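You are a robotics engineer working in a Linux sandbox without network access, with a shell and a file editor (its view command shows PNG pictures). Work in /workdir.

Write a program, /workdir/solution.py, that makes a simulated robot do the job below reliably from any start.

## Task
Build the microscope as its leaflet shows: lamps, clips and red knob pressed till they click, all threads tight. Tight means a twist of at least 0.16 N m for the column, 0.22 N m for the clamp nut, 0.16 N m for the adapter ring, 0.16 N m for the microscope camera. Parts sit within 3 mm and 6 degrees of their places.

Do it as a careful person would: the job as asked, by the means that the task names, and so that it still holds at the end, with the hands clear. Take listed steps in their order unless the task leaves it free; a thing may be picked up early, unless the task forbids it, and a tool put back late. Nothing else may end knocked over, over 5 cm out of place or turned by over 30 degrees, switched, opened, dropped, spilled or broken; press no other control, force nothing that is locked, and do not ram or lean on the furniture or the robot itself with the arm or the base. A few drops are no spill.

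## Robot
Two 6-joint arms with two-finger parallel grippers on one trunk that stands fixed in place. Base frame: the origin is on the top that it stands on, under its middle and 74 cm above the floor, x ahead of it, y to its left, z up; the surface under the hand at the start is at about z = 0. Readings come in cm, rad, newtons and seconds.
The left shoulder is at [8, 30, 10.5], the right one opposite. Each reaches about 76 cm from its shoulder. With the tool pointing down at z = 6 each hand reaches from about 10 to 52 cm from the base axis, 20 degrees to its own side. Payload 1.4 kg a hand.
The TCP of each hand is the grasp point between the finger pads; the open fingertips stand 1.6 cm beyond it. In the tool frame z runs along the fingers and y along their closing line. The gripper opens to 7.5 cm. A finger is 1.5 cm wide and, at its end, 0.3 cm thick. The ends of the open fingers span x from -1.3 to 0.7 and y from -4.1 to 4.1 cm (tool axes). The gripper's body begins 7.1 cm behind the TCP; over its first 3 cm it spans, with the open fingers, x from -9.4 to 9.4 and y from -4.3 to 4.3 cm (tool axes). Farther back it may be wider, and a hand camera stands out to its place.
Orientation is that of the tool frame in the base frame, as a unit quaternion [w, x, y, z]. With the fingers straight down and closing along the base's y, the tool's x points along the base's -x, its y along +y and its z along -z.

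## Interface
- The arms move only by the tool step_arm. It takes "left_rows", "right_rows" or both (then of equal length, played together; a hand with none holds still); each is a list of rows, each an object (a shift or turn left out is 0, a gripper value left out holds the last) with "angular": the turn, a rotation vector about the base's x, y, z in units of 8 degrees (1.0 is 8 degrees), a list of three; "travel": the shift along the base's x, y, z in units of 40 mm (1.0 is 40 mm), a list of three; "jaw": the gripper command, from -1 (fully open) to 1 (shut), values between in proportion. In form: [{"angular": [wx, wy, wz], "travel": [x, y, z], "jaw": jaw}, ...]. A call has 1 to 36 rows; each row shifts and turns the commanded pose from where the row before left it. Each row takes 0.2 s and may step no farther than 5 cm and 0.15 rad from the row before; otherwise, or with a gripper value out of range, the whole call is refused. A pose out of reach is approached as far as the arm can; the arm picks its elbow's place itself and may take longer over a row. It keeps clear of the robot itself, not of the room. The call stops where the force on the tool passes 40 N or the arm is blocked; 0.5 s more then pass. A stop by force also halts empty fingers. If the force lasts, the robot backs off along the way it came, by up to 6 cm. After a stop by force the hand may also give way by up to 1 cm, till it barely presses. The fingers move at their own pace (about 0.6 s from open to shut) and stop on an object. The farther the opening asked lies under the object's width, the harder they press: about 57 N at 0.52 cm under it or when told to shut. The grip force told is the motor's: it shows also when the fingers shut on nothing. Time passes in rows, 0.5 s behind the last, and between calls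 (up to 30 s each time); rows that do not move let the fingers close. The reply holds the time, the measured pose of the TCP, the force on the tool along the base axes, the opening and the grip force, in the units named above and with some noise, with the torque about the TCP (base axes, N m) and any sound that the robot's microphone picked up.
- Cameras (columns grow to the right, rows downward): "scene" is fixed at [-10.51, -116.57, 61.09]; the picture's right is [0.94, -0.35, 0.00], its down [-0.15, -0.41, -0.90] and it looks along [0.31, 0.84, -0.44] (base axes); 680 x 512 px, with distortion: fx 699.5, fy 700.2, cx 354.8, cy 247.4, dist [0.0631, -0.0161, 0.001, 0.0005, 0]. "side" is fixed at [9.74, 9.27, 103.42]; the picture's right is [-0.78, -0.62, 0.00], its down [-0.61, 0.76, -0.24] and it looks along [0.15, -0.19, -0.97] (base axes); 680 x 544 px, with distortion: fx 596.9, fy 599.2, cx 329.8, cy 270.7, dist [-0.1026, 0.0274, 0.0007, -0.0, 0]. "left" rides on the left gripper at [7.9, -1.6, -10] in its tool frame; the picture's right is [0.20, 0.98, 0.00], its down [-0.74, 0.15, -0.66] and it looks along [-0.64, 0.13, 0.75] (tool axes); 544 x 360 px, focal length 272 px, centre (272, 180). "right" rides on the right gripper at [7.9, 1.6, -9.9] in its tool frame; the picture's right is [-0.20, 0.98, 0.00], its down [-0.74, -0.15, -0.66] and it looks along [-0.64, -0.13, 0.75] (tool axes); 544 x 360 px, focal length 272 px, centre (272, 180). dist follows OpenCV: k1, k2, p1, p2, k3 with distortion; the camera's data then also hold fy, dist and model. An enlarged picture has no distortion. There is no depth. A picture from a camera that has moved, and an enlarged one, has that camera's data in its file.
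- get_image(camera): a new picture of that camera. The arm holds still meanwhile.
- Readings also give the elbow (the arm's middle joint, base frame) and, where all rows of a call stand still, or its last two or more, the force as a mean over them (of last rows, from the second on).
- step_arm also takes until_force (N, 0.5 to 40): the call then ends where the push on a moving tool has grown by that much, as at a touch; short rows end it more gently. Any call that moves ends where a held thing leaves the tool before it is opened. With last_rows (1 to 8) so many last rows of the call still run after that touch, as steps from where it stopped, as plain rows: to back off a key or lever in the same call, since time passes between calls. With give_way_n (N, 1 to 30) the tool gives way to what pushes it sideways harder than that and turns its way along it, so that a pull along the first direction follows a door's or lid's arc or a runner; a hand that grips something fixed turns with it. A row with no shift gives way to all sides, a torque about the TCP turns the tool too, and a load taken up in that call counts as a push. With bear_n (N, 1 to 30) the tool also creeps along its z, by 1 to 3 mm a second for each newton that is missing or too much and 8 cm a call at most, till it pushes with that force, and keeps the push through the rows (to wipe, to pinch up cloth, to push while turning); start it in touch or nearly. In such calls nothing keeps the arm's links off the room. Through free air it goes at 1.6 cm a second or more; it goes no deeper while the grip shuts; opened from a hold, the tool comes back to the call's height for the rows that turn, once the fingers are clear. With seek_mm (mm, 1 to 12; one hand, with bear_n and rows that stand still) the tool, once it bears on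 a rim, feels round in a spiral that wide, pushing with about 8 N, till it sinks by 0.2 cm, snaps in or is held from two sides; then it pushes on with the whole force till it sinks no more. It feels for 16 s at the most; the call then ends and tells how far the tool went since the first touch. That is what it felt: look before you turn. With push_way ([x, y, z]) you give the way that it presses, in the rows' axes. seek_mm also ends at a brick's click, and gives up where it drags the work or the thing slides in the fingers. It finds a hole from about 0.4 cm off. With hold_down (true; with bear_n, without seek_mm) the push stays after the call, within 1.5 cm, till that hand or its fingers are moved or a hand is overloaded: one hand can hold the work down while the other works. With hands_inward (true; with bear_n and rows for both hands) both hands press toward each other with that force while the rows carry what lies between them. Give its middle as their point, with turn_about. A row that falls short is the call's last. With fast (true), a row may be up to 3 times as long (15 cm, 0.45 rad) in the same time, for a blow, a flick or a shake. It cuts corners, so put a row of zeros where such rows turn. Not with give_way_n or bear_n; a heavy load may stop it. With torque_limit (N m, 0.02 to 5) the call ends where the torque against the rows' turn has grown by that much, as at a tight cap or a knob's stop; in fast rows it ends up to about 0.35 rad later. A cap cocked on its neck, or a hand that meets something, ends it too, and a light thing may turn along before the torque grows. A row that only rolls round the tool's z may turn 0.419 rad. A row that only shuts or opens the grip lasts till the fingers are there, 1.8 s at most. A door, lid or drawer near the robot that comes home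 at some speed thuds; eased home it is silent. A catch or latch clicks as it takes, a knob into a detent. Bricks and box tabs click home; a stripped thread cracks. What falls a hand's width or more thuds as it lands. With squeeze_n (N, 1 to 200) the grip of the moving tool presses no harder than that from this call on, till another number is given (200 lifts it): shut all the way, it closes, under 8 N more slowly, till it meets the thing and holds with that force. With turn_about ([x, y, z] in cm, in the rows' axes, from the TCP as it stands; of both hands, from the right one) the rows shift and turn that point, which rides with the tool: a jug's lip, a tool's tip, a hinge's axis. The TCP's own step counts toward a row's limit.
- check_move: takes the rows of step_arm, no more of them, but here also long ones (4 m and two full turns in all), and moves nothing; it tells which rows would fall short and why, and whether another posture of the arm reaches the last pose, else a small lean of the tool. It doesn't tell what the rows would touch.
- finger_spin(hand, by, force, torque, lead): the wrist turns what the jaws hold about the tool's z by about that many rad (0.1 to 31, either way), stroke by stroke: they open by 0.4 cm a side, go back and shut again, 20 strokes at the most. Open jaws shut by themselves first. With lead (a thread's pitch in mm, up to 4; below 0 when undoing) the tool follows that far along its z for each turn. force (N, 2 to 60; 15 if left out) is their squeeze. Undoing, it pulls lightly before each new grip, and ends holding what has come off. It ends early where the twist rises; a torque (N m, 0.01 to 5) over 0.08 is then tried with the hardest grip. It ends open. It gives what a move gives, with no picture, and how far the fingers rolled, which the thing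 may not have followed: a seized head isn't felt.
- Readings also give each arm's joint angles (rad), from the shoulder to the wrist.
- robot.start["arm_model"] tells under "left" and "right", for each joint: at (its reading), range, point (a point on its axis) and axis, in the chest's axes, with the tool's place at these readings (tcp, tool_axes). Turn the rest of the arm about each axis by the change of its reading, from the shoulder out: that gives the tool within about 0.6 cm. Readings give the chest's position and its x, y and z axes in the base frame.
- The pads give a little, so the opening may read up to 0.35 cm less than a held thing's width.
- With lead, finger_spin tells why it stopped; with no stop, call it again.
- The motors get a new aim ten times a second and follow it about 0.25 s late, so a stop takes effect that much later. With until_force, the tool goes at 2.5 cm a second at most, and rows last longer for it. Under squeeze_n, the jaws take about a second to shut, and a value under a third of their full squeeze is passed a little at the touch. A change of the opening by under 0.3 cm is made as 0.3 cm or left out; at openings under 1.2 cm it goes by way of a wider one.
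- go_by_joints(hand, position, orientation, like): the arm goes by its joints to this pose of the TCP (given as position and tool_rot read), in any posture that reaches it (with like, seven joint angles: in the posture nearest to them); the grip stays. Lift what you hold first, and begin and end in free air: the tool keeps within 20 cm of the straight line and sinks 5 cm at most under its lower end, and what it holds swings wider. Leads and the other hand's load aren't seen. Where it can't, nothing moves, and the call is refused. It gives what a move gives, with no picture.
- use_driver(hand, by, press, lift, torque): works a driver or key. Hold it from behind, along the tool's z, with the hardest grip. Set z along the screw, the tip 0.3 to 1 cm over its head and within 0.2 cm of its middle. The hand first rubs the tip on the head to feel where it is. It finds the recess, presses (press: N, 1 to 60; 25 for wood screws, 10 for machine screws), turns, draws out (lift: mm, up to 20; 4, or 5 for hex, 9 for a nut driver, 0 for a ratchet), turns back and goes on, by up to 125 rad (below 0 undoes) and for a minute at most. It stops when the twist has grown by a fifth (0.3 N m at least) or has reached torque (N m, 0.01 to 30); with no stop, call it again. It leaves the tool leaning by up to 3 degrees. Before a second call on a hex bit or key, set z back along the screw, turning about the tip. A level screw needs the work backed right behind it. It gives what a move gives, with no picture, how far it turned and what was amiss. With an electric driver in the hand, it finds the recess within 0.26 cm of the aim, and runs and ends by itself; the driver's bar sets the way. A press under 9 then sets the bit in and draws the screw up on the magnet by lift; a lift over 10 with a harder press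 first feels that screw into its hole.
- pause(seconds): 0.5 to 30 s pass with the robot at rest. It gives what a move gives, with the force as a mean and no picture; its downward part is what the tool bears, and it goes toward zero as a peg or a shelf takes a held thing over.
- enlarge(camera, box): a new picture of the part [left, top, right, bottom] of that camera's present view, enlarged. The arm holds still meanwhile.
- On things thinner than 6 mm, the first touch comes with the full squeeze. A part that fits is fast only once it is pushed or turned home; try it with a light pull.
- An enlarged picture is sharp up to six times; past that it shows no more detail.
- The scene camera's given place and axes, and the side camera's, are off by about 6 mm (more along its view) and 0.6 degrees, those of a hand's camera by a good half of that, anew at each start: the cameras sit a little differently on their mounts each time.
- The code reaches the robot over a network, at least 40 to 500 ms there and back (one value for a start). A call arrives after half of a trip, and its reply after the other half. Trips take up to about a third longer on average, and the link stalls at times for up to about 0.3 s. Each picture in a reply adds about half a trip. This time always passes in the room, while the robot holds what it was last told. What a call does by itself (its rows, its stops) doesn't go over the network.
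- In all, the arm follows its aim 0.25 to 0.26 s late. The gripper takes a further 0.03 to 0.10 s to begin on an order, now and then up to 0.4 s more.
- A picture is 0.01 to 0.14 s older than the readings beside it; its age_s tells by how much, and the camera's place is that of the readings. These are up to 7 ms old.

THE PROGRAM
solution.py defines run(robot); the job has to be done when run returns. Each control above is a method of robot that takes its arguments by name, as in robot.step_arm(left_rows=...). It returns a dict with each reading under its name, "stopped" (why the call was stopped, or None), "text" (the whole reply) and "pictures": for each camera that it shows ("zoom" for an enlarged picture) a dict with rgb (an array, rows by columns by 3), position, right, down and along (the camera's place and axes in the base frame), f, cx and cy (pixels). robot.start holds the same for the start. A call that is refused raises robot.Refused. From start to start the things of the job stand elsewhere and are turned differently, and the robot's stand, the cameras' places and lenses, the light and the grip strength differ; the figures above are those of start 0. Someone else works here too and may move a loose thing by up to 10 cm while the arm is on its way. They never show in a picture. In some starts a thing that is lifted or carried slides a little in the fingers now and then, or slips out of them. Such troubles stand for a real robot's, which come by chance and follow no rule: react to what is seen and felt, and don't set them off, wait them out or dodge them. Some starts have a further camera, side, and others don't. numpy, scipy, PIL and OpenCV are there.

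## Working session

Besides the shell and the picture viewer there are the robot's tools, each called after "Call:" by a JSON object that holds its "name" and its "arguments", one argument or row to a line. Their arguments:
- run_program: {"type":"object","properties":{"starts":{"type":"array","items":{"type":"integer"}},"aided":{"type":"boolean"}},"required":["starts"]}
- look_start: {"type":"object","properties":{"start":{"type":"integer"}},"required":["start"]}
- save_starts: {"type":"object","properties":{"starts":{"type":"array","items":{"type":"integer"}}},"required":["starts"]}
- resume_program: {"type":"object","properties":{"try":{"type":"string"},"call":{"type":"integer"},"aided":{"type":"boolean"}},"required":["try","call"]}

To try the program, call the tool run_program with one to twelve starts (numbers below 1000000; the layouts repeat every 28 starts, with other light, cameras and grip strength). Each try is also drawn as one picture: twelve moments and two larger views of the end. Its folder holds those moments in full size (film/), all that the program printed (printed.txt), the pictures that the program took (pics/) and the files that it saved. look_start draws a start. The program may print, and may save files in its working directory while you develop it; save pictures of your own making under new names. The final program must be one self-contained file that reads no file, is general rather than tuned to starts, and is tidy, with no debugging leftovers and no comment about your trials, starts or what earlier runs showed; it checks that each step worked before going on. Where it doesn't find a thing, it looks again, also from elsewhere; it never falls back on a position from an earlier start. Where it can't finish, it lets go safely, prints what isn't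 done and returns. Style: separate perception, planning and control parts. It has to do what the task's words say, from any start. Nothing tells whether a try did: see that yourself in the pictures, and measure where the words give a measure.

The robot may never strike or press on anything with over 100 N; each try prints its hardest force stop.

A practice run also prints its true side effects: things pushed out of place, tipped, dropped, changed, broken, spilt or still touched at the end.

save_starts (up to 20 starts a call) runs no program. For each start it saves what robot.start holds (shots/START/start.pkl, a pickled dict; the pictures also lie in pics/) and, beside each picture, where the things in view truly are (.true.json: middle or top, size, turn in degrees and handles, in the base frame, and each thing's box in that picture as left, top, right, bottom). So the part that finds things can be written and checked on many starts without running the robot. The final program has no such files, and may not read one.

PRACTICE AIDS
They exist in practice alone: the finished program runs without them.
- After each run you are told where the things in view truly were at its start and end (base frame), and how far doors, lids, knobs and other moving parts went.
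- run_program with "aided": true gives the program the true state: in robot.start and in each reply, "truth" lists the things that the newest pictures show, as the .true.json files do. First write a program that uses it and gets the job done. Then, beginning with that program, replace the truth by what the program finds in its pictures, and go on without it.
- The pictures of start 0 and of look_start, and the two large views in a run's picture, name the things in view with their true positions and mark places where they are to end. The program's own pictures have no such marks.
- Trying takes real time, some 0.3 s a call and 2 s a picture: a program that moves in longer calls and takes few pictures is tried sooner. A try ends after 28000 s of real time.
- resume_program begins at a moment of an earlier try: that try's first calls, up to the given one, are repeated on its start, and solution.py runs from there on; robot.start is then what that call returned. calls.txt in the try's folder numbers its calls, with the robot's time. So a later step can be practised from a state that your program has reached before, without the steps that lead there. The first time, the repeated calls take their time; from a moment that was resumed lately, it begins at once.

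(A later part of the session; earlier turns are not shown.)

```bash
cd /workdir && cat src/h_grasp.py
```

```text
from g_plan import *

# =====================================================================================
# Planning, part 2: where each part belongs, and how to hold it on its way there.
# =====================================================================================

PAD = np.array([(x, 0, z) for x in np.arange(-2.5, 0.6, 0.1) for z in np.arange(-0.8, 1.45, 0.1)
                if x > -0.57 - 0.86 * (1.44 - z)])
LEANS = np.arange(-84, 91, 7) * DEG


class Grip:
    """Two opposite faces of a part: their distance, the heights they span, and the fingertips' height.

    Flat faces are met with the hand heading along them; round ones (along is None) from any side.
    A spare grip serves to move the part about or to steady it, but not to put it home.  All is told in a frame that
    is the part's own one turned by some angle about x."""

    leans, slack = LEANS, 1.3

    def __init__(self, width, span, tip, at=(0, 0), along=None, leeway=0, cost=0.0, spare=False, tipped=0):
        self.width, self.span, self.tip, self.at, self.cost, self.spare = width, span, tip, at, cost, spare
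        self.frame = pose(turn=rot(EX * tipped * DEG))
        self.middle = apply(self.frame, (*at, tip + 0.5))
        self.opening, self.ajar = min(width + self.slack, OPEN), min(width + 0.9, OPEN)
        self.round_about = self.opening if along is None else OPEN
        self.headings = DEG * (np.arange(0, 360, 12) if along is None else
                               np.add.outer((along, along + 180), np.arange(-leeway, leeway + 1, 12)).ravel())

    def tool(self, heading, lean):
        """The tool's pose in the part's frame."""
        turn = tool_turn(heading, lean)
        pad = PAD @ turn.T
        height = pad[:, 2] - pad[:, 2].min() + self.tip
        middle = pad[(height >= self.span[0]) & (height <= self.span[1])].mean(0)
        return self.frame @ pose((*(self.at - middle[:2]), self.tip - pad[:, 2].min()), turn)


class Pinch(Grip):
    """A spare grip on a narrow flange, from the side and with the fingers' straight edges."""

    leans, slack = np.array([83, 88]) * DEG, 2.4

    def tool(self, heading, lean):
        turn = tool_turn(heading, lean)
        return pose(EZ * self.tip - turn @ (0.58, 0, 0.4), turn)


class Thread:
    """The twist (N m) that makes it tight, a squeeze (N) that slips well above that, and what turns along with it."""

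    def __init__(self, tight, squeeze, drags=None):
        self.tight, self.squeeze, self.drags = tight, squeeze, drags


class Part:
    """joint tells how the part is joined to its host, and seat is its pose on that.

    Heights over the seat: depth is where it first meets the host, and rest where it stops before it is pressed or
    screwed; from slide it may go the rest of the way by itself.  The first lead of its way down is a loose fit.
    lift is how far it has to rise out of its holder, and play how far its yaw may be off (None: any yaw will do).
    sag is how it tilts (degrees about x and y) as long as it isn't clamped."""

    def __init__(self, joint, host, seat, depth, grips, rest=0.0, slide=0.0, lead=0.0, lift=0.0, play=None, weight=0.0,
                 sag=(0, 0), thread=None):
        self.thread = thread
        self.joint, self.host, self.seat, self.depth, self.grips = joint, host, upright(*seat), depth, grips
        self.rest, self.slide, self.lead, self.lift, self.weight = rest, slide, lead, lift, weight
        self.any_yaw, self.play = play is None, np.inf if play is None else play * DEG
        self.sag = pose(EZ * 2.6 * np.hypot(*sag) * DEG, rot(np.r_[sag, 0] * DEG))


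def on_stud(z, grips, joint="loose", **options):
    return Part(joint, "base", (*COLUMN_AT, z), 22.56 - z, grips, **options)


def on_shaft(z, grips, **options):
    return on_stud(z, grips, lead=1.7, **options)


def far_ring(width, height, tip):
    return Grip(width, (0, height), tip, (0, -ARM_LENGTH), cost=0.5, spare=True)


PARTS = {
    "knob": Part("click", "base", (*KNOB_AT, 2.28), 1.04, [Grip(2.22, (0, 1.55), 0.4)], rest=0.24),
    "plate": Part("loose", "base", (*STAGE_AT, 2.0), 0.5, [Grip(5.98, (0, 0.56), -0.1), Grip(5.98, (0, 0.56), 0.25, cost=2)],
                  slide=0.5, lift=0.3),
    **{f"clip {i + 1}": Part("click", "base", (*at, 2.87), 0.7, [Grip(1.14, (0.2, 1.15), 0.42, along=90, leeway=48)],
                             rest=0.1, lift=0.7, play=3) for i, at in enumerate(CLIPS_AT)},
    **{f"lamp {i + 1}": Part("click", "base", (*at, 3.19), 1.0, [Grip(1.5, (0, 2.3), 0.95)], rest=0.2, lift=1.0, play=3)
       for i, at in enumerate(LAMPS_AT)},
    "column": Part("thread", "base", (*COLUMN_AT, 2.58), 1.47,
                   [Grip(2.0, (5, 18), z, cost=0.01 * z) for z in (7, 10, 13, 15.5)], rest=0.6, lift=2.0, weight=3.5,
                   thread=Thread(0.16, 50)),
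    "collar": on_shaft(7.57, [Grip(3.56, (0, 1.18), 0.25)], slide=11),
    "lamp bracket": on_shaft(8.77, [Grip(3.4, (0, 1.96), 0.25), far_ring(6.6, 0.95, 0.25)], slide=10, play=0.8,
                             sag=(1.3, 0)),
    "spacer": on_shaft(10.77, [Grip(3.0, (0, 4.47), z) for z in (1.2, 2.6)], slide=8),
    "ring light": Part("loose", "lamp bracket", (0, -ARM_LENGTH, 0.28), 0.67, [Grip(5.6, (0, 2.19), 0.95)]),
    "focus arm": on_shaft(15.27, [Grip(3.6, (0, 3.96), z) for z in (0.8, 2.0)] + [far_ring(5.2, 2.96, 0.8)],
                          slide=3, play=0.8, weight=2.0, sag=(1.2, 0)),
    "screen bracket": on_shaft(19.27, [Grip(3.4, (0, 1.56), 0.25)]
                               + [Grip(2.3, (0, 1.76), 0.25, (x, 0), 0, spare=True) for x in (7, 9.5, 12)]
                               + [Grip(1.76, (-1.15, 1.15), -1.1, (x, 0.88), 0, spare=True, tipped=90) for x in (11, 13.5)],
                               play=0.8, sag=(0, 6.5)),
    "washer": on_stud(20.87, [Grip(3.0, (0, 0.28), -0.3)], slide=0.9, lift=0.5, sag=(0, 6.5)),
    "nut": on_stud(21.17, [Grip(3.6, (0.8, 2.1), 0.5)], "thread", rest=0.75, thread=Thread(0.22, 40, "screen bracket")),
    "lens": Part("loose", "focus arm", (0, -ARM_LENGTH, -3.01), 5.97,
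                 [Grip(3.42, (6.5, 8.89), 6.75), Pinch(4.4, (5.97, 6.48), 6.2, spare=True)], weight=2.0),
    "adapter": Part("thread", "lens", (0, 0, 8.89), 0.57, [Grip(3.6, (0, 1.78), 0.25)], rest=0.25, thread=Thread(0.16, 20)),
    "camera": Part("thread", "adapter", (0, 0, 1.78), 0.57,
                   [Grip(4.8, (1.05, 3.95), z, along=a) for a in (0, 90) for z in (1.2, 2.0, 2.8)], rest=0.25,
                   thread=Thread(0.16, 22, "lens")),
    "monitor": Part("loose", "screen bracket", (9.47, 0, 0.66), 1.1,
                    [Grip(1.4, (0, 7.15), z, (x, 0), 0, cost=0.05 * abs(x))
                     for x in (-4.3, -2, 2, 4.3) for z in (2.5, 3.5, 4.5, 5.4)], lift=1.5, play=3, weight=1.5),
}


def seat_of(belief, name, z=0.0, yaw=0.0):
    return belief.place(PARTS[name].host) @ PARTS[name].seat @ upright(0, 0, z, yaw)


def least_clearance(room, tools, body, limit=1.0):
    """The least clearance over some tool poses; -1 if one is out of reach."""
    postures = [room.reach(tool) for tool in tools]
    if any(q is None for q in postures):
        return -1.0
    least = limit
    for q in postures:
        least = min(least, room.clearance(q, body, limit))
        if least < 0:
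            break
    return least


def way_out(room, tool, body, length=4.5):
    """The pose at the end of the freest straight way out from a tool pose, or None."""
    here, back = least_clearance(room, [tool], body), -tool[:3, 2]
    best, most = None, 0.0
    for far in (length, 0.6 * length, 1.6 * length):
        for way in (back, EZ, unit(back + EZ), unit(back * (1, 1, 0)), unit(back * (1, 1, 0.3))):
            tools = [shifted(tool, s * way) for s in np.linspace(0, far, 2 + int(far / 0.8))[1:]]
            end = least_clearance(room, tools[-1:], body, 1.6) if way.any() else -1
            if end > most + 0.1 and least_clearance(room, tools, body) > min(here - 0.08, 0.35):
                best, most = tools[-1], end
        if most > 1.2:
            break
    return best if most > 0.5 else None


class Putting:
    """How a held part is brought home: its yaw on the seat, how far it slides by itself, and a cost."""

    def __init__(self, room, name, grip, hold, yaw):
        part, self.yaw, self.cost = PARTS[name], yaw, np.inf
        self.tool = seat_of(room.belief, name, 0, yaw) @ hold
        shut, ajar = (hand_body(room.hand, round(min(grip.width + more, OPEN), 1)) for more in (0, 0.9))
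        clear = least_clearance(room, [shifted(self.tool, EZ * (part.depth + 1.0))], shut)
        heights = np.linspace(part.depth, 0, 2 + int(part.depth / 0.8)) if part.slide > 1 else (part.depth, part.slide)
        self.slide = np.inf
        for height in heights if clear > 0.15 else ():
            here = least_clearance(room, [shifted(self.tool, EZ * height)], ajar)
            if here < (0.5 if height > part.slide > 1 or self.slide <= part.slide else 0.03):
                break
            self.slide, clear = height, min(clear, here)
        if self.slide <= part.slide:
            room_left = min(joint_room(room.reach(shifted(self.tool, EZ * z))) for z in (self.slide, part.depth + 1.0))
            self.cost = (tight_cost(clear) + 0.15 * self.slide + 4 * max(0, 0.2 - room_left)
                         + press_cost(room, part, self.tool))


def tight_cost(clearance):
    return 0.25 / (clearance + 0.1)


def press_cost(room, part, tool):
    """A press is firmest where it leaves the soft wrist unloaded."""
    q = room.reach(tool) if part.joint == "click" else None
    return 0.0 if q is None else 8 * np.linalg.norm(weight_torques(room.hand, q)[3:])


def puttings(room, name, grip, hold):
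    """The ways to put a part home that is held so (the tool's pose in its frame), the best first."""
    yaws = [] if grip.spare else np.arange(0, 360, 12) * DEG if PARTS[name].any_yaw else [0.0]
    return sorted([p for p in (Putting(room, name, grip, hold, yaw) for yaw in yaws) if p.cost < np.inf],
                  key=lambda p: p.cost)


class Taking:
    """One way for a hand to hold a part."""

    def __init__(self, hand, grip, heading, lean):
        self.hand, self.grip, self.heading, self.lean = hand, grip, heading, lean
        self.hold, self.body = grip.tool(heading, lean), hand_body(hand, round(grip.opening, 1))

    def cost_at(self, room, place, lift):
        """The cost of taking the part at a place and lifting it; infinite where that can't be done."""
        low, high = room.reach(place @ self.hold), room.reach(shifted(place @ self.hold, EZ * lift))
        clear = -1 if low is None or high is None else room.clearance(low, self.body, 0.6)
        if clear < 0.1:
            return np.inf
        return (tight_cost(clear) + self.grip.cost + 0.5 * abs(self.lean - 20 * DEG) + 4 * max(0, 0.2 - joint_room(high))
                + 0.1 * np.abs(low[4:] - (np.pi / 2, 0)).sum() + 0.07 * max(0, -SIDE[self.hand] * place[1, 3] - 12))


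@lru_cache(4)
def all_takings(name):
    """The holds in which the open hand is clear of the part itself."""
    takings = [Taking(hand, grip, heading, lean)
               for hand in SIDE for grip in PARTS[name].grips for lean in grip.leans for heading in grip.headings]
    return [t for t in takings if shape_of(name).distance(inv(t.hold), t.body.points, 0.5) > 0.3]


def ranked(pairs):
    """The (cost, choice) pairs that are possible, the cheapest first."""
    return sorted([pair for pair in pairs if pair[0] < np.inf], key=lambda pair: pair[0])


class Planner:
    """Chooses how to get one part from where it is to its seat; shunned are (hand, tool pose) pairs that have failed."""

    def __init__(self, belief, name, shunned=()):
        self.belief, self.name, self.part, self.onward, self.shunned = belief, name, PARTS[name], {}, shunned
        self.rooms = {hand: Room(belief, hand, other_arm=False) for hand in SIDE}
        self.without = {hand: Room(belief, hand, [name], other_arm=False) for hand in SIDE}

    def onward_cost(self, taking):
        key = taking.hand, taking.grip, taking.lean, self.part.any_yaw or taking.heading
        if key not in self.onward:
            ways = puttings(self.without[taking.hand], self.name, taking.grip, taking.hold)
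            self.onward[key] = ways[0].cost if ways else np.inf
        return self.onward[key]

    def pickings(self, lift):
        place = self.belief.place(self.name)
        found = ranked((t.cost_at(self.rooms[t.hand], place, lift), t) for t in all_takings(self.name))
        return ranked((cost + self.drawback(t, place @ t.hold), t) for cost, t in found)

    def drawback(self, taking, tool):
        """The cost of taking a part unseen, or much as in an attempt that did not come off."""
        eye = apply(tool, CAMERA_MOUNT[taking.hand][:3, 3] - 2 * EZ)
        return (2.0 * self.without[taking.hand].hides(eye, tool[:3, 3])
                + sum(2.5 * max(0, 1 - gap(tool, old)[1] / 0.8) for hand, old in self.shunned if hand == taking.hand))

    def direct(self):
        """Holds that serve from where the part lies all the way to its seat."""
        return ranked((cost + self.onward_cost(t), t) for cost, t in self.pickings(self.part.lift + 1.5))

    def first_holds(self, spots):
        """The holds to start with, those that need no change of hold first."""
        yield from self.direct()[:25]
        for cost, way in self.detours(self.pickings(self.part.lift + 1.5), spots)[:25]:
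            yield cost, way.first

    def in_place(self):
        """Holds for setting right a part that is on its host already."""
        seat = seat_of(self.belief, self.name, 0, self.part.any_yaw * yaw_of(self.belief.local[self.name]))
        return ranked((cost + t.cost_at(self.without[t.hand], seat, 0) - 0.12 * np.hypot(*t.grip.at)
                       + press_cost(self.without[t.hand], self.part, seat @ t.hold), t) for cost, t in self.pickings(0))

    def finals(self, most, lowest=-np.inf):
        """Some good holds for putting the part home, in which no point of the hand is below a height on the part."""
        takings = [t for t in all_takings(self.name) if apply(t.hold, t.body.points)[:, 2].min() > lowest]
        return some_of(ranked((self.onward_cost(t), t) for t in takings), most)

    def best_at(self, choices, place, lift):
        return ranked((cost + t.cost_at(self.without[t.hand], place, lift), t) for cost, t in choices)

    def partners(self, first, finals):
        return [(cost, t) for cost, t in finals if t.hand != first.hand and hands_apart(first, t) > 2.4]

    def by_table(self, firsts, seconds, spots):
        """Ways to set the part aside with one of the first holds, so that it can be taken with one of the second."""
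        firsts, found = some_of(firsts, 40), []
        skin, tree = shape_of(self.name).skin(1.0), self.without["left"].trees[0][0]
        for spot in spots if seconds else ():
            for yaw in np.arange(0, 360, 30) * DEG:
                place = upright(*spot, 0, yaw)
                if tree.query(apply(place, skin), distance_upper_bound=4)[0].min() > 3:
                    down = self.best_at(firsts, place, 3)
                    up = self.best_at(seconds, place, 3) if down else []
                    found += [(down[0][0] + up[0][0] + 2 / len(up), Detour(down[0][1], place))] if up else []
            if len(found) > 25:
                break
        return found

    def resting_places(self, taking, spots):
        return ranked(self.by_table([(0.0, taking)], [(0.0, taking)], spots))

    def by_hand(self, firsts):
        """Ways to pass the part from one of the first holds to the other hand."""
        finals, found, random = self.finals(12), [], np.random.default_rng(0)
        partners = {first: self.partners(first, finals) for _, first in firsts}
        firsts = [(cost, first) for cost, first in firsts if partners[first]]
        for _ in range(2000 if firsts else 0):
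            place = upright(*random.uniform((16, -32, 6, 0), (42, 26, 18, 2 * np.pi)))
            place = place @ pose(turn=rot(EY * random.uniform(-0.6, 0.6)))
            for cost, first in self.best_at([firsts[i] for i in random.permutation(len(firsts))[:6]], place, 1)[:1]:
                for more, final in self.best_at(partners[first], place, 1)[:1]:
                    postures = {t.hand: joints_for(t.hand, place @ t.hold) for t in (first, final)}
                    bodies = {t.hand: t.body.holding(shape_of(self.name), inv(t.hold)) for t in (first, final)}
                    if min(arms_apart(self.belief, postures),
                           *[self.without[hand].clearance(postures[hand], bodies[hand]) for hand in SIDE]) > 2.0:
                        found.append((cost + more + 0.3 * tilt_of(place), Detour(first, place, final)))
            if len(found) > 25:
                break
        return found

    def detours(self, firsts, spots):
        """Ways to get from one of the first holds to a final one, if need be by table and then from hand to hand."""
        found = self.by_table(firsts, self.finals(90, 0.13), spots) + self.by_hand(firsts)
        if not found:
            finals = self.finals(6)
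            givers = [(0.0, t) for t in all_takings(self.name) if abs(t.lean - 0.2) < 0.5 and self.partners(t, finals)]
            found = self.by_table(firsts, [givers[i] for i in thinned(len(givers), 90)], spots)
        return ranked(found)


class Detour:
    """A change of hold: the first hold brings the part to a place, on the table or within the taker's reach."""

    def __init__(self, first, place, taker=None):
        self.first, self.place, self.taker = first, place, taker


def some_of(choices, most):
    """A sample of the better choices."""
    return [choices[i] for i in thinned(min(len(choices), 5 * most), most)]


def hands_apart(first, second):
    points = apply(inv(first.hold) @ second.hold, second.body.points)
    opening = round(first.grip.opening, 1)
    return min(shape.distance(np.eye(4), points, 5.0)
               for shape in (fingers_shape(opening), palm_shape(opening), camera_shape(first.hand)))


def arms_apart(belief, postures, openings=None):
    left, right = (belief.arm_things(hand, postures[hand], openings and openings[hand]) for hand in SIDE)
    points = np.vstack([apply(place, shape.skin(1.3)) for shape, place in left])
    return min(shape.distance(place, points, 5.0) for shape, place in right)


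class Turning:
    """The longest stroke that a hand can make round a seated part: its first heading and its length."""

    def __init__(self, room, name, grip, lean):
        self.belief, self.name, self.hand, self.grip, self.lean = room.belief, name, room.hand, grip, lean
        self.body, self.whole = hand_body(room.hand, round(grip.round_about, 1)), self
        self.first, angles = 0.0, np.arange(0, 360, 6) * DEG
        free = [room.reach(tool, 0.1) is not None and room.reach(shifted(tool, EZ), 0.07) is not None
                and least_clearance(room, [tool], self.body) > 0.5 for tool in map(self.tool, angles)]
        start, count = longest_run(free * 2)
        self.length = min(count - 1, 24) * 6 * DEG
        self.first = self.heading((start + (count - 1) / 2) * 6 * DEG - self.length / 2)

    @property
    def cost(self):
        return self.grip.cost + 0.5 * abs(self.lean - 30 * DEG) - self.length

    @property
    def is_useful(self):
        """A square part can be gripped afresh only a quarter turn back."""
        return self.length > (29 if is_round(self.name) else 95) * DEG

    def heading(self, angle):
        return self.first - angle

    def tool(self, angle, height=0.0):
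        """The tool's pose at an angle along the stroke."""
        return seat_of(self.belief, self.name, height) @ self.grip.tool(self.heading(angle), self.lean)

    def arc(self, start, end, height=0.0):
        return [self.tool(angle, height) for angle in np.linspace(start, end, 2 + int(abs(end - start) / (7.9 * DEG)))]

    def beside(self, helper, opening):
        """The longest part of the stroke that keeps clear of the other arm; a square part is kept hold of meanwhile."""
        angles, part, other = np.arange(0, self.length + 0.01, 12 * DEG), copy(self), OTHER[self.hand]
        own, margin = (self.grip.round_about, 2.4) if is_round(self.name) else (self.grip.width, 1.75)
        free = [arms_apart(self.belief, {self.hand: joints_for(self.hand, self.tool(angle)), other: helper},
                           {self.hand: own, other: opening}) > margin for angle in angles]
        if not all(free):
            start, count = longest_run(free)
            part.first, part.length = self.heading(angles[start]), (count - 1) * 12 * DEG
        return part


def longest_run(flags):
    """Where the longest run of true flags begins, and its length."""
    runs = [[*flags, False].index(False, i) - i for i in range(len(flags))]
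    return int(np.argmax(runs)), max(runs)


def turnings(belief, name):
    """The ways to turn a part on its thread, the best first."""
    found = []
    for hand in SIDE:
        room = Room(belief, hand, [name], other_arm=False)
        for grip in {grip.tip: grip for grip in PARTS[name].grips}.values():
            for lean in grip.leans[grip.leans > 0]:
                skin = hand_body(hand, round(grip.round_about, 1)).points
                if all(shape_of(name).distance(upright(0, 0, 0, yaw), apply(grip.tool(0, lean), skin), 1.0) > 0.3
                       for yaw in (0, np.pi / 4)):
                    found.append(Turning(room, name, grip, lean))
    return sorted([turning for turning in found if turning.is_useful], key=lambda turning: turning.cost)


def steadied_turnings(belief, name):
    """Ways to turn a part, each with a hold of the other hand on what would turn along."""
    held, found = PARTS[name].thread.drags, []
    holds, ways = Planner(belief, held).in_place(), turnings(belief, name)
    for hand in SIDE:
        best = sorted([way for way in ways if way.hand == hand], key=lambda way: -way.grip.tip)[:4]
        for cost, taking in some_of([(cost, t) for cost, t in holds if t.hand != hand and t.grip.spare], 50):
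            helper = joints_for(taking.hand, belief.place(held) @ taking.hold)
            parts = [way.beside(helper, taking.grip.ajar) for way in best]
            found += [(part.cost + 0.3 * cost, (part, taking)) for part in parts if part.length > 29 * DEG]
    return ranked(found)
```

```bash
cd /workdir && cat src/i_control.py src/j_crew.py
```

```text
from h_grasp import *

# =====================================================================================
# Control: the arms' moves.  Poses are true ones and are turned into readings here.
# =====================================================================================

STIFFNESS = np.array([80.0, 80.0, 80.0, 10.0, 10.0, 10.0])
MOST_TRIM = np.array([0.9, 0.9, 1.3, 0.05, 0.05, 0.05])


def offset(a, b):
    """Shift and turn from pose b to pose a, along the base's axes."""
    return np.r_[a[:3, 3] - b[:3, 3], rotvec(a[:3, :3] @ b[:3, :3].T)]


def row(a, b):
    return {"travel": ((b[:3, 3] - a[:3, 3]) / 4).tolist(),
            "angular": (rotvec(b[:3, :3] @ a[:3, :3].T) / (8 * DEG)).tolist()}


def in_steps(poses, step, turn):
    """The poses, filled in so that each lies within a step and a turn of the one before."""
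    fine = poses[:1]
    for a, b in zip(poses, poses[1:]):
        distance, angle = gap(a, b)
        count = int(max(distance / step, angle / min(turn, 0.145))) + 1
        fine += [blend(a, b, (i + 1) / count) for i in range(count)]
    return fine


class Arm:
    """The joints are springs: aim is the pose that they pull toward, trim makes up for their friction."""

    def __init__(self, robot, belief, hand):
        self.robot, self.belief, self.hand, self.error = robot, belief, hand, belief.errors[hand]
        self.reply, self.clicks = None, 0
        self.read(robot.start)
        self.aim, self.trim, self.weight = self.reading, np.zeros(6), 0.0

    def read(self, reply):
        self.reply = reply
        self.clicks += bool(re.search(r"heard:.*(snap|click)", reply["text"]))
        for hand in SIDE:
            if hand + "_joint angles" in reply:
                self.belief.read_joints(hand, np.delete(reply[hand + "_joint angles"], 2))
                self.belief.opening[hand] = float(np.clip(reply[hand + "_finger_gap"], 0, OPEN))

    @property
    def joints(self):
        return self.error.true_joints()

    @property
    def tool(self):
        return self.belief.place(self.hand)

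    @property
    def reading(self):
        return chain(self.hand, self.error.q)[0]

    @property
    def force(self):
        return np.array(self.reply.get(self.hand + "_mean force", self.reply[self.hand + "_ft_force"]))

    def twist(self, about):
        """The torque (N m) that resists a clockwise turn about an upright axis through a point."""
        return self.reply[self.hand + "_ft_torque"][2] + np.cross(self.tool[:3, 3] - about, self.reply[self.hand + "_ft_force"])[2] / 100

    def aim_for(self, q, push=0.0):
        """The aim that brings the arm to a posture and has it push straight down there (N)."""
        q = self.error.read_joints(q) + (push - self.weight) * weight_torques(self.hand, q) / STIFFNESS
        aim = chain(self.hand, q)[0]
        trimmed = joints_for(self.hand, pose(aim[:3, 3] + self.trim[:3], rot(self.trim[3:]) @ aim[:3, :3]))
        return chain(self.hand, np.clip(q if trimmed is None else trimmed, JOINT_LOW + 0.005, JOINT_HIGH - 0.005))[0]

    def send(self, aims, step=4.8, turn=0.145, rest=0, opening=None, **options):
        """Set the fingers and lead the aim through some poses; tells why the arm was stopped, or None."""
        aims = in_steps([self.aim, *aims], step, turn)
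        aims = aims[:opening is not None] + aims + aims[-1:] * rest
        for first in range(0, len(aims) - 1, 36):
            some = aims[first:first + 37]
            rows = [row(a, b) for a, b in zip(some, some[1:])]
            if opening is not None and first == 0:
                rows[0] = {"jaw": float(1 - 2 * opening / OPEN)}
            try:
                self.read(self.robot.step_arm(**{self.hand + "_rows": rows}, **options))
            except self.robot.Refused as refusal:
                return f"the move was refused ({refusal})"
            self.aim = some[-1]
            if self.reply["stopped"]:
                self.aim, self.trim = self.reading, np.zeros(6)
                return self.reply["stopped"]
            short = re.search(r"out of reach.*?row (\d+): (.*?); short by ([\d.]+) cm and ([\d.]+) rad", self.reply["text"])
            if short:
                last, asked = some[int(short[1]) - 1:int(short[1]) + 1]
                distance, angle = gap(last, asked)
                self.aim = blend(asked, last, min(1, (float(short[3]) + 20 * float(short[4])) / (distance + 20 * angle + 1e-6)))
                return short[2]
        return None

    def follow(self, path, room, body):
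        """Go along a path of postures, slowly where there is little room."""
        aims, pace, self.trim = [], 0.8, np.zeros(6)
        for a, b in zip(path, path[1:]):
            length, s = room.sweep(a, b, body), 0.0
            turn = sum(gap(*[chain(self.hand, a + t * (b - a))[0] for t in ts])[1] for ts in ((0, 0.5), (0.5, 1)))
            while s < 1:
                clear = room.clearance(a + s * (b - a), body, 4.0)
                pace = np.clip(min(pace + 1.0, 0.7 + 0.9 * clear, 1.0 + 0.6 * (1 - s) * length), 0.8, 4.0)
                s = min(1.0, s + min(pace / length, 0.12 / (turn + 1e-6)))
                aims.append(self.aim_for(a + s * (b - a)))
        return self.send(aims)

    def go(self, goal, room, rounds=3):
        """Go to a posture by a free path.  Where an empty hand comes to rest tells where the robot truly aims."""
        body = room.body()
        stopped = self.follow(room.path(self.joints, goal, body, rounds), room, body)
        if stopped:
            raise (NoWay if "other arm" in stopped else Trouble)(f"the {self.hand} arm was stopped on its way: {stopped}")
        if not self.belief.held(self.hand):
            self.aim = blend(self.aim, self.reading, 0.5)

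    def posture(self, tool):
        q = joints_for(self.hand, tool)
        if q is None:
            raise Trouble(f"out of the {self.hand} arm's reach")
        return q

    def line(self, *tools, step=1.0, push=0.0, **options):
        """Go straight through some tool poses."""
        stopped = self.send([self.aim_for(self.posture(tool), push) for tool in tools], step, 0.08 * step, **options)
        if stopped:
            raise Trouble(f"the {self.hand} hand was stopped: {stopped}")

    def correct(self, tool, gain=0.9):
        """Aim beyond a pose by as much as friction has kept the arm from it."""
        self.trim = np.zeros(6)
        trim = offset(self.aim, self.aim_for(self.joints)) - (1 - gain) * offset(tool, self.tool)
        self.trim = np.clip(trim, -MOST_TRIM, MOST_TRIM)
        self.line(tool, step=0.7)

    def relax(self):
        """Stop pushing and bearing, and stay."""
        self.weight, self.trim = 0.0, np.zeros(6)
        self.send([self.aim_for(self.joints)], step=1.2)

    def wiggle(self, tool, radius, push):
        circle = [radius * np.array([np.cos(a), np.sin(a), 0]) for a in np.arange(13) * np.pi / 3]
        self.line(*[shifted(tool, by) for by in circle], tool, push=push, rest=1)

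    def settle(self, tool, within=0.1, tries=3, skew=0.8 * DEG):
        self.line(tool, step=0.7)
        for _ in range(tries):
            distance, angle = gap(self.tool, tool)
            if distance > within or angle > skew:
                self.correct(tool)

    def bear(self, q, start, end):
        """Raise or lower the downward push that the arm makes in a posture."""
        pushes = np.linspace(start, end, 2 + int(abs(end - start) / 2.5))[1:]
        return self.send([self.aim_for(q, push) for push in pushes], rest=3)

    def open(self, opening):
        if abs(opening - self.belief.opening[self.hand]) > 0.15:
            self.send([], opening=opening)

    def shut(self, force=200):
        self.send([], opening=0, squeeze_n=force)
        return self.belief.opening[self.hand]
from i_control import *

# =====================================================================================
# Control, part 2: the two arms together, getting about and looking.
# =====================================================================================

TRAY_ZONE = Shape(box((31, 50), (-43, -22), (9, 21), BLACK))
SURVEY = (("left", (33, -9), 1.0), ("left", (38, 12), 1.0), ("left", (20, 8), 1.0), ("left", (22, 26), 1.0),
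          ("left", (30, -8), 0.6), ("right", (33, -13), 1.0), ("right", (32, -27), 1.0), ("right", (34, -42), 1.0))
SHOW = np.array([1, 1, 1, 57.3, 57.3, 57.3])


def log(*words):
    pass


def checkpoint(*words):
    pass


class Missing(Trouble):
    """A thing that is not where it was thought to be."""

    def __init__(self, name):
        super().__init__(f"the {name} is not where it should be")
        self.name = name


def rest_postures(hand):
    """Postures that are out of the way, swung out farther and farther."""
    tool = pose(arm_foot(hand) + (19, 5 * SIDE[hand], 21), tool_turn(15 * DEG * SIDE[hand], 24 * DEG))
    return [joints_for(hand, turned(tool, EZ * SIDE[hand] * angle * DEG, arm_foot(hand))) for angle in (0, 25, 50, 75)]


def points_of(name, place, heights=(-np.inf, np.inf)):
    """Some points on a part, between two heights on it."""
    skin = shape_of(name).skin(1.0)
    skin = skin[(skin[:, 2] > heights[0]) & (skin[:, 2] < heights[1])]
    return apply(place, skin[thinned(len(skin), 60)])


class Crew:
    def __init__(self, robot, belief=None):
        self.belief = belief or Belief()
        self.eyes = Eyes(robot, self.belief)
        self.arms = {hand: Arm(robot, self.belief, hand) for hand in SIDE}
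        self.sought = {name: (laid_out(name), KIT_AREA) for name in ON_TABLE}
        self.swept, self.busy, self.bench = [], set(), None

    def room(self, hand, extra=(), **options):
        """The hand keeps above whatever has not been found."""
        belief = self.belief
        unseen = [rider for name in self.sought for rider in (name, *belief.riders(name)) if belief.parent[rider] != "tray"]
        floor = max([min(belief.place(name)[2, 3] * (name not in self.sought), 23) + min(height_of(name), 9.7) for name in unseen], default=0)
        if "tray" in self.sought:
            floor, extra = max(floor, 9.7), [*extra, (TRAY_ZONE, np.eye(4))]
        return Room(self.belief, hand, extra=extra, floor=floor, **options)

    def may_move(self, hand):
        return hand not in self.busy and not self.belief.held(hand)

    def rise(self, arm):
        """Up from the start pose, straight at first, leaning out as the wrist needs it."""
        tool = arm.tool
        across = np.cross(EZ, unit((tool[:3, 3] - arm_foot(arm.hand)) * (1, 1, 0)))
        stages = [(tool[2, 3] + 2.5, 3), (18, 13)] + [(25.5, 29)] * (arm.hand == "right")
        raised = [(shifted(tool, EZ * (z - tool[2, 3])), lean) for z, lean in stages]
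        arm.line(*[turned(t, -across * lean * DEG, t[:3, 3]) for t, lean in raised], step=1.5)

    def park(self, hand, stops=(None,)):
        """Rest an arm well away from some postures of the other one."""
        def apart(q):
            return min(5.0, *[arms_apart(self.belief, {hand: q, OTHER[hand]: stop}) for stop in stops])

        self.arms[hand].go(max(rest_postures(hand), key=apart), self.room(hand))

    def go(self, hand, q, later=()):
        """Move one arm, and first the other one out of its way, also for the tool poses that come later."""
        arm, other = self.arms[hand], OTHER[hand]
        stops = [q] + [arm.posture(tool) for tool in later]
        if self.may_move(other) and any(arms_apart(self.belief, {hand: s, other: None}) < 4.5 for s in stops):
            self.park(other, stops)
        try:
            arm.go(q, self.room(hand))
        except NoWay:
            if self.may_move(other):
                self.park(other, [*stops, *np.linspace(arm.joints, q, 3)])
            arm.go(q, self.room(hand, apart=2.5))

    def keep_free(self, hand, tools):
        """Keep the other arm out of the space that this one is about to use."""
        arm = self.arms[hand]
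        self.swept = [thing for tool in tools for thing in self.belief.arm_things(hand, arm.posture(tool))]

    def withdraw(self, hand, extra=()):
        """Draw a hand straight away from whatever it is close to."""
        arm, room = self.arms[hand], self.room(hand, extra, apart=0.5)
        if room.clearance(arm.joints, room.body()) < 1.2:
            away = way_out(room, arm.tool, room.body())
            arm.line(shifted(arm.tool, -2.5 * arm.tool[:3, 2]) if away is None else away)

    # ---------------------------------------------------------------- finding things

    def view_from(self, hand, points, distance, dislike, things=()):
        """Go to the best viewpoint for some points that the arm can get to."""
        arm, room = self.arms[hand], self.room(hand, swept=self.swept, apart=4.0)
        for _, q in zip(range(10), viewpoints(room, points, distance, dislike, things)):
            with suppress(NoWay):
                if effort(q, arm.joints) > 3:
                    arm.go(q, self.room(hand), 1)
                return

    def look_at(self, spot, distance, steepness, hand, sure=0.6):
        """Look for things round a spot on the table."""
        other = OTHER[hand]
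        if self.may_move(other) and np.linalg.norm(self.arms[other].tool[:2, 3] - spot[:2]) < 22:
            self.park(other)
        self.view_from(hand, [spot], distance, lambda way: 4 * abs(steepness - way[2]))
        self.look_round(hand, sure)

    def look_round(self, hand, sure=0.6):
        view = self.eyes.picture(hand)
        self.eyes.measure_fingers(view)
        self.eyes.measure_all(view)
        for name, (poses, area) in list(self.sought.items()):
            if name == "base" or self.belief.knows("base"):
                if self.eyes.search(view, name, poses, area, 0.47 if name == "tray" else sure):
                    log("found", name, untwist(self.belief.place(name)) * SHOW)
                    del self.sought[name]
                    if self.belief.riders(name):
                        self.eyes.measure_all(view)

    def survey(self):
        for arm in self.arms.values():
            if arm.tool[2, 3] < 17:
                self.rise(arm)
        for hand, spot, steepness in SURVEY:
            self.look_at(np.array([*spot, 0]), 30, steepness, hand)
        for name in ON_TABLE:
            self.find(name)
        self.bench = np.array([self.belief.place(name)[:2, 3] for name in self.belief.names()])

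    def free_spots(self, name):
        """Spots on the part of the table where the kit was laid out, those between a part and the base first."""
        edges = ConvexHull(self.bench).equations
        spots = np.mgrid[16:45:4, -30:27:4].reshape(2, -1).T
        spots = spots[(spots @ edges[:, :2].T + edges[:, 2]).max(1) < 0]
        return spots[np.argsort(np.linalg.norm(spots - 0.5 * self.belief.place(name)[:2, 3] - (13, -3), axis=1))]

    def find(self, name):
        """Look for a thing that is not known: first where there is a hint of it, then all over the table."""
        spots = [np.array([x, y, 0]) for y in (24, 8, -8, -24, -40) for x in (22, 38)]
        followed, steepness = [], cycle((0.8, 0.95, 0.65))
        for sure in (0.6, 0.53, 0.47):
            left = list(spots)
            while left and not self.belief.knows(name):
                spot = self.eyes.hints.pop(name, (0, None))[1]
                if spot is None or sum(np.linalg.norm(spot - old) < 3 for old in followed) >= 2:
                    spot = left.pop(0)
                followed.append(spot)
                log("looking for", name, spot)
                self.look_at(spot, 22 + shape_of(name).reach, next(steepness), "left" if spot[1] > -5 else "right", sure)
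            followed = []
        if not self.belief.knows(name):
            raise Trouble(f"the {name} is not to be found")

    def find_again(self, name):
        """Look for a thing that has been moved or has fallen, first round the place where it was."""
        was = apply(self.belief.place(name), shape_of(name).middle) * (1, 1, 0)
        self.belief.forget(name)
        self.sought[name], self.eyes.hints[name] = (any_way(name), TABLE_AREA), (0.3, was)
        self.look_round(min(SIDE, key=lambda hand: np.linalg.norm(self.arms[hand].tool[:3, 3] - was)))
        self.find(name)

    # ---------------------------------------------------------------- measuring things

    def survey_site(self, hand, name, points):
        """A picture enlarged round some points, in which the parts in place, but for one, have been measured."""
        belief, view = self.belief, self.eyes.close_up(hand, points)
        for other in belief.names():
            if other != name and belief.root(other) == "base":
                self.eyes.measure(view, other, 0.6)
        return view

    def inspect(self, hand, name, points):
        view = self.survey_site(hand, name, points)
        fit = self.eyes.measure(view, name, 0.55)
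        return fit.sound or fit.count > 60 and self.eyes.measure_widely(view, name)

    def confirm(self, name, hand):
        """Whether a thing is about where it should be, as seen by a hand's camera that is brought to look."""
        points = points_of(name, self.belief.place(name))
        if self.sees(hand, name, points) < 0.5 and self.may_move(hand):
            self.watch(hand, name, points, height=0.7)
        return self.inspect(hand, name, points)

    def sees(self, hand, name, points):
        """The share of some points on a part that a hand's camera sees from where it is."""
        belief = self.belief
        eye, local = belief.place(hand + " eye")[:3, 3], apply(inv(belief.place(hand + " eye")), points)
        inside = (np.abs(FOCAL * local[:, :2]) < PICTURE / 2 * local[:, 2:]).all(1) & (local[:, 2] < 32)
        things = belief.things([name]) + belief.hand_things(hand) + belief.arm_things(OTHER[hand])
        return inside.mean() * share_seen(eye, points, things)

    def watch(self, hand, name, points, tried=None, height=0.4):
        """Bring a hand's camera to see some points across the other camera's line of sight, from a side not tried."""
        belief, middle, tried = self.belief, np.mean(points, axis=0), [] if tried is None else tried
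        first = unit(belief.place(OTHER[hand] + " eye")[:3, 3] - middle)

        def dislike(way):
            return 3 * (way @ first) ** 2 + 2 * abs(way[2] - height) + sum(15 * max(0, way @ old - 0.8) for old in tried)

        self.view_from(hand, points, 20, dislike, belief.things([name]) + belief.arm_things(OTHER[hand]))
        tried.append(unit(belief.place(hand + " eye")[:3, 3] - middle))
        self.eyes.measure_all(self.eyes.picture(hand))
```

```bash
cd /workdir && cat src/k_job.py
```

```text
from j_crew import *

# =====================================================================================
# The job, part 1: taking a part and bringing it home.
# =====================================================================================


class Load:
    """A part in a hand.  yaw is how it is to stand on its seat, and slide the height at which it is let go."""

    def __init__(self, belief, name, taking):
        self.belief, self.name, self.part = belief, name, PARTS[name]
        self.planned, self.hand, self.grip = taking, taking.hand, taking.grip
        self.yaw = self.slide = 0.0
        self.clicks_before = np.inf

    @property
    def hold(self):
        return inv(self.belief.place(self.name)) @ self.belief.place(self.hand)

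    def taking(self):
        """The hold as it has turned out."""
        taking = copy(self.planned)
        taking.hold = self.hold
        return taking

    def seat(self, z=0.0):
        return seat_of(self.belief, self.name, z, self.yaw)

    def tool(self, z=0.0):
        return self.seat(z) @ self.hold

    def miss(self):
        return untwist(inv(self.seat()) @ self.belief.place(self.name))

    def swung(self, z):
        """The tool pose that gives the part a height and its yaw, and leaves the rest to what guides it."""
        miss, tool = self.miss(), self.belief.place(self.hand)
        return shifted(turned(tool, -EZ * miss[5], self.belief.place(self.name)[:3, 3]), EZ * (z - miss[2]))


class Handler(Crew):
    def __init__(self, robot, belief=None):
        super().__init__(robot, belief)
        self.load, self.steadied, self.clicked, self.screwed, self.clamped = None, None, set(), set(), False
        self.holds_used = {name: [] for name in PARTS}

    def planner(self, name):
        return Planner(self.belief, name, self.holds_used[name])

    # ---------------------------------------------------------------- taking

    def hover(self, name, choices):
        """Bring an open hand near a part for the best hold that can be come at; tells the hold and the way back."""
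        for _, taking in choices:
            hand, tool = taking.hand, self.belief.place(name) @ taking.hold
            above = way_out(self.room(hand, other_arm=not self.may_move(OTHER[hand])), tool, taking.body)
            if above is not None:
                self.holds_used[name].append((hand, tool))
                self.arms[hand].open(taking.grip.opening)
                self.go(hand, self.arms[hand].posture(above), [tool])
                log("TAKE", name, hand, taking.lean / DEG, taking.heading / DEG, taking.grip.tip, taking.grip.at)
                return taking, above[:3, 3] - tool[:3, 3]
        raise NoWay(f"no way to take the {name}")

    def close_on(self, name, choices, squeeze=200):
        """Shut a hand on a part where it is."""
        belief = self.belief
        taking, back = self.hover(name, choices)
        arm, root = self.arms[taking.hand], belief.root(name)
        if root not in SIDE:
            belief.loosen(root, in_plane(belief.place(root), 0.2, 1.0))
        if belief.parent[name] in (None, "tray"):
            belief.loosen(name, in_plane(belief.place(name), 0.15, 4 * shows_yaw(name)))
        self.eyes.measure_all(self.eyes.picture(arm.hand))
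        seen = self.inspect(arm.hand, name, points_of(name, belief.place(name)))
        if not seen and not self.confirm(name, OTHER[arm.hand]):
            raise Missing(name)
        arm.line(shifted(belief.place(name) @ taking.hold, 0.5 * back))
        self.inspect(arm.hand, name, points_of(name, belief.place(name)))
        arm.settle(belief.place(name) @ taking.hold, 0.12)
        log("at grasp", untwist(inv(belief.place(name) @ taking.hold) @ arm.tool) * SHOW)
        self.shut_on(name, taking, squeeze)
        return taking

    def shut_on(self, name, taking, squeeze):
        arm = self.arms[taking.hand]
        width = arm.shut(squeeze)
        log("width", width, taking.grip.width)
        if abs(width + 0.1 - taking.grip.width) > 0.37:
            arm.open(taking.grip.opening)
            raise Trouble(f"the {name} is not between the fingers as it should be")

    def grasp(self, name, choices):
        belief, taking = self.belief, self.close_on(name, choices)
        fingers, grip = taking.hand + " fingers", taking.grip
        local = inv(belief.place(fingers)) @ belief.place(name)
        middle = apply(local, grip.middle)
        belief.put(name, shifted(local, -EY * middle[1]), spread(0.12, (2.5, 2.5, 5 * shows_yaw(name))), fingers)
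        self.load = Load(belief, name, taking)
        return self.load

    def pick_up(self, name, choices):
        load = self.grasp(name, choices)
        arm = self.arms[load.hand]
        arm.weight = load.part.weight
        arm.line(shifted(arm.tool, EZ * (load.part.lift + 2.0)), step=0.6)
        seen = self.inspect(arm.hand, name, points_of(name, self.belief.place(name)))
        log("in hand", seen, untwist(load.planned.hold @ self.belief.local[name]) * SHOW, "force", arm.force)

    def open_up(self, load, local, doubt, parent):
        """Let go of a part, which then is expected at some place on a parent, and draw the hand away."""
        arm, was = self.arms[load.hand], (shape_of(load.name), self.belief.place(load.name))
        arm.relax()
        arm.open(load.grip.ajar)
        self.belief.put(load.name, local, doubt, parent)
        self.load, self.swept = None, []
        self.withdraw(load.hand, [was])

    # ---------------------------------------------------------------- changing the hold

    def put_aside(self, load, place):
        arm, name = self.arms[load.hand], load.name
        self.go(load.hand, arm.posture(shifted(place @ load.hold, 3 * EZ)), [place @ load.hold])
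        self.remeasure(load, points_of(name, place), [load.hand])
        arm.settle(shifted(place @ load.hold, 0.6 * EZ), 0.2)
        arm.line(shifted(place @ load.hold, -0.3 * EZ), step=0.3, rest=1)
        there = self.belief.place(name)
        log("aside", untwist(inv(place) @ there) * SHOW)
        there = upright(*there[:2, 3], 0, yaw_of(there))
        self.open_up(load, there, in_plane(there, 0.4, 4), None)
        if not self.confirm(name, load.hand):
            raise Missing(name)

    def hand_over(self, load, place, taker):
        giver = self.arms[load.hand]
        self.go(load.hand, giver.posture(place @ load.hold))
        self.remeasure(load, points_of(load.name, place), [load.hand])
        self.grasp(load.name, [(0, taker)])
        self.arms[taker.hand].weight, giver.weight = load.part.weight, 0.0
        giver.open(load.grip.opening)
        self.withdraw(load.hand)
        self.park(load.hand)

    def fetch(self, name):
        """Get a part into a hold in which it can be put home; tells how to put it."""
        for _ in range(5):
            planner, load = self.planner(name), self.load
            if load is None:
                self.pick_up(name, planner.first_holds(self.free_spots(name)))
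                continue
            ways = puttings(planner.without[load.hand], name, load.grip, load.hold)
            if ways:
                return ways[0]
            for _, way in planner.detours([(0.0, load.taking())], self.free_spots(name))[:1]:
                log("DETOUR", way.place[:3, 3], yaw_of(way.place) / DEG, way.taker and way.taker.lean / DEG)
                if way.taker:
                    self.hand_over(load, way.place, way.taker)
                else:
                    self.put_aside(load, way.place)
        raise NoWay(f"no hold in which the {name} can be put home")

    # ---------------------------------------------------------------- bringing home

    def remeasure(self, load, points, hands=None, tried=None):
        """Measure afresh how a part sits in the hand after it was carried, with both cameras if need be."""
        belief, name = self.belief, load.name
        belief.loosen(name, spread(0.1, 2.0))
        belief.loosen("base", in_plane(belief.place("base"), 0.1, 0.4))
        points = np.vstack([points, points_of(name, belief.place(name))])
        seen, self.eyes.seen = [], set()
        for hand in hands or (load.hand, OTHER[load.hand]):
            if hand == load.hand:
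                self.eyes.measure_all(self.eyes.picture(hand))
            else:
                self.watch(hand, name, points, tried)
            seen.append(self.inspect(hand, name, points))
            log("remeasured", hand, int(seen[-1]), load.miss() * SHOW)
        if not any(seen):
            raise Missing(name)
        if not hands and "base" not in self.eyes.seen and not self.confirm("base", OTHER[load.hand]):
            raise Missing("base")

    def check(self, load):
        """Measure a held part against what it goes onto."""
        points = np.vstack([points_of(load.name, self.belief.place(load.name)), load.seat(load.miss()[2] - 1.5)[:3, 3]])
        if not any([self.inspect(hand, load.name, points) for hand in SIDE]):
            self.remeasure(load, points)

    def bring(self, load, putting):
        arm, part = self.arms[load.hand], load.part
        load.yaw, load.slide = putting.yaw, putting.slide
        stops = [load.tool(z) for z in np.linspace(part.depth + 1.2, load.slide, 4)]
        self.go(load.hand, arm.posture(stops[0]), stops[1:])
        self.keep_free(load.hand, stops + [shifted(stops[-1], -5 * EZ)] * (part.joint == "click"))
        self.remeasure(load, points_of(load.name, load.seat(part.depth - part.lead)))

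    def align(self, load, height):
        arm = self.arms[load.hand]
        arm.line(load.tool(height), step=0.7)
        for _ in range(3):
            self.check(load)
            for _ in range(3):
                if np.hypot(*load.miss()[:2]) > 0.08 or np.linalg.norm(load.miss()[3:]) > 0.8 * DEG:
                    arm.correct(load.tool(height))
            log("aligned", load.miss() * SHOW)
            if np.hypot(*load.miss()[:2]) < 0.12:
                break

    def sink(self, load, height, enough, step, shake=0.3):
        """Lower a held part to a height, and shake it gently if it stops short of enough."""
        arm = self.arms[load.hand]
        arm.line(load.tool(height), step=step)
        log("lowered", height, load.miss() * SHOW, arm.force)
        if load.miss()[2] > enough:
            arm.line(load.tool(height), push=3, rest=2)
            log("nudged", load.miss() * SHOW, arm.force)
        if load.miss()[2] > enough:
            arm.wiggle(load.tool(load.miss()[2] - 0.3), shake, 3)
            log("wiggled", load.miss() * SHOW, arm.force)
        return load.miss()[2] <= enough

    def enter(self, load, end):
        """Start a held part into its fit, which it is to follow down to some height."""
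        arm, part = self.arms[load.hand], load.part
        gate = part.depth - part.lead
        if part.lead:
            arm.settle(load.tool(part.depth + 0.45), 0.2)
        tried = []
        for shake in (0.3, 0.45, 0.6):
            self.align(load, gate + 0.45)
            if self.sink(load, max(end, gate - 0.9), max(end + 0.2, gate - 0.5), 0.25, shake):
                return
            arm.line(load.tool(gate + 0.8), step=0.5)
            self.remeasure(load, points_of(load.name, load.seat(gate)), tried=tried)
        raise Trouble(f"the {load.name} doesn't go in")

    def slide_down(self, load, end):
        start = load.miss()[2]
        for height in np.linspace(start, end, 2 + int(abs(start - end) / 2))[1:]:
            if not self.sink(load, height, height + 0.35, 0.5):
                break

    def square_up(self, load):
        """Turn a part that is guided by its fit to its yaw."""
        arm, height = self.arms[load.hand], min(load.miss()[2], load.slide)
        for _ in range(4):
            self.check(load)
            log("squaring", load.miss() * SHOW)
            if abs(load.miss()[5]) < 0.5 * load.part.play:
                break
            arm.relax()
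            arm.settle(load.swung(height), 0.15, 4, 0.3 * load.part.play)

    def has_clicked(self, load):
        if self.arms[load.hand].clicks > load.clicks_before:
            self.clicked.add(load.name)
        return load.name in self.clicked

    def press(self, load):
        """Push harder and harder until the part clicks, or the arm bends too much for the push to be straight."""
        arm = self.arms[load.hand]
        q, start, last = arm.posture(load.swung(load.miss()[2])), load.miss(), 0
        for push in (10, 15, 20, 24, 28, 31, 34, 37):
            stopped, last = arm.bear(q, last, push), push
            log("push", push, arm.force, load.miss() * SHOW, self.has_clicked(load), stopped)
            if stopped or self.has_clicked(load) or np.hypot(*(load.miss() - start)[:2]) > 0.6:
                break
        arm.send([arm.aim_for(q)], step=1.0, rest=2)
        self.has_clicked(load)

    def set_home(self, load):
        """Take a part that is in its fit the rest of the way, and let it go."""
        part = load.part
        if part.joint == "loose" and load.miss()[2] > load.slide + 0.15:
            self.slide_down(load, load.slide)
        if not part.any_yaw:
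            self.square_up(load)
        if part.joint == "click" and not self.has_clicked(load):
            self.press(load)
        miss = load.miss()
        rest = self.rest_of(load.name) @ upright(0, 0, part.rest * (part.joint == "thread"), load.yaw + miss[5])
        self.open_up(load, rest, spread((0.1, 0.1, 0.25), (1.5, 1.5, 3 * shows_yaw(load.name))), part.host)
        log("let go", miss * SHOW)
        self.examine(load.name, miss[2])

    def deliver(self, load, putting):
        self.bring(load, putting)
        load.clicks_before = self.arms[load.hand].clicks
        self.enter(load, load.slide if load.part.joint == "loose" else load.part.rest - 0.1)
        self.set_home(load)

    # ---------------------------------------------------------------- holding the work

    def steady(self, name, taking):
        """Take hold of a part on its host and keep it true."""
        load = self.steadied = self.grasp(name, [(0, taking)])
        self.load, load.yaw = None, load.part.any_yaw * load.miss()[5]
        self.remeasure(load, points_of(name, load.seat()))
        self.arms[load.hand].settle(load.tool(), 0.1)
        if not load.part.any_yaw:
            self.square_up(load)
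        if name == "screen bracket":
            self.belief.put("washer", PARTS["washer"].seat, spread(0.06, 1), "base")

    def let_be(self):
        load, self.steadied = self.steadied, None
        if load is not None:
            self.set_down_in_place(load)

    def set_down_in_place(self, load):
        local = load.part.seat @ upright(0, 0, 0, load.yaw + load.miss()[5])
        self.open_up(load, local, spread((0.1, 0.1, 0.15), (2, 2.5, 1.5 * shows_yaw(load.name))), load.part.host)

    # ---------------------------------------------------------------- looking at the work

    def rest_of(self, name):
        return PARTS[name].seat if self.clamped else PARTS[name].seat @ PARTS[name].sag

    def miss_of(self, name):
        """How far a part on its host is from its seat."""
        local = inv(self.rest_of(name)) @ self.belief.local[name]
        return untwist(local @ upright(0, 0, 0, -yaw_of(local) * PARTS[name].any_yaw))

    def allow_creep(self, degrees):
        for name in ARMS:
            if self.belief.parent[name] == "base":
                self.belief.loosen(name, spread(0, np.array([0.25, 0.25, 1]) * degrees))

    def yaw_on_base(self, name):
        """The yaw of a part that looks the same after half a turn."""
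        return wrap(yaw_of(inv(self.belief.place("base")) @ self.belief.place(name)), np.pi)

    def examine(self, name, let_go_at=0.0):
        """Measure a part on its host; it may have stuck anywhere up to the height at which it was let go."""
        belief, tried = self.belief, []
        local, doubt, host = belief.local[name], belief.doubt(name, belief.parent[name]), belief.parent[name]
        guesses = [local @ upright(0, 0, z) for z in (0, *np.arange(let_go_at, 0.9, -1.2))]
        points = np.vstack([points_of(name, belief.place(host) @ guess) for guess in guesses[:2]])
        for attempt in range(4):
            hands = [hand for hand in SIDE if self.sees(hand, name, points) > 0.3]
            if attempt or not hands:
                hands = sorted(SIDE, key=lambda hand: -SIDE[hand] * points[0, 1])[attempt % 2:][:1]
                self.watch(hands[0], name, points, tried, 0.55)
            views = [self.survey_site(hand, name, points) for hand in hands]
            for guess in guesses:
                belief.put(name, guess, doubt, host)
                if any([self.eyes.measure(view, name, 0.62).sound for view in views]) and self.miss_of(name)[2] > -0.35:
                    log("END", name, self.miss_of(name) * SHOW)
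                    return
        raise Missing(name)
```

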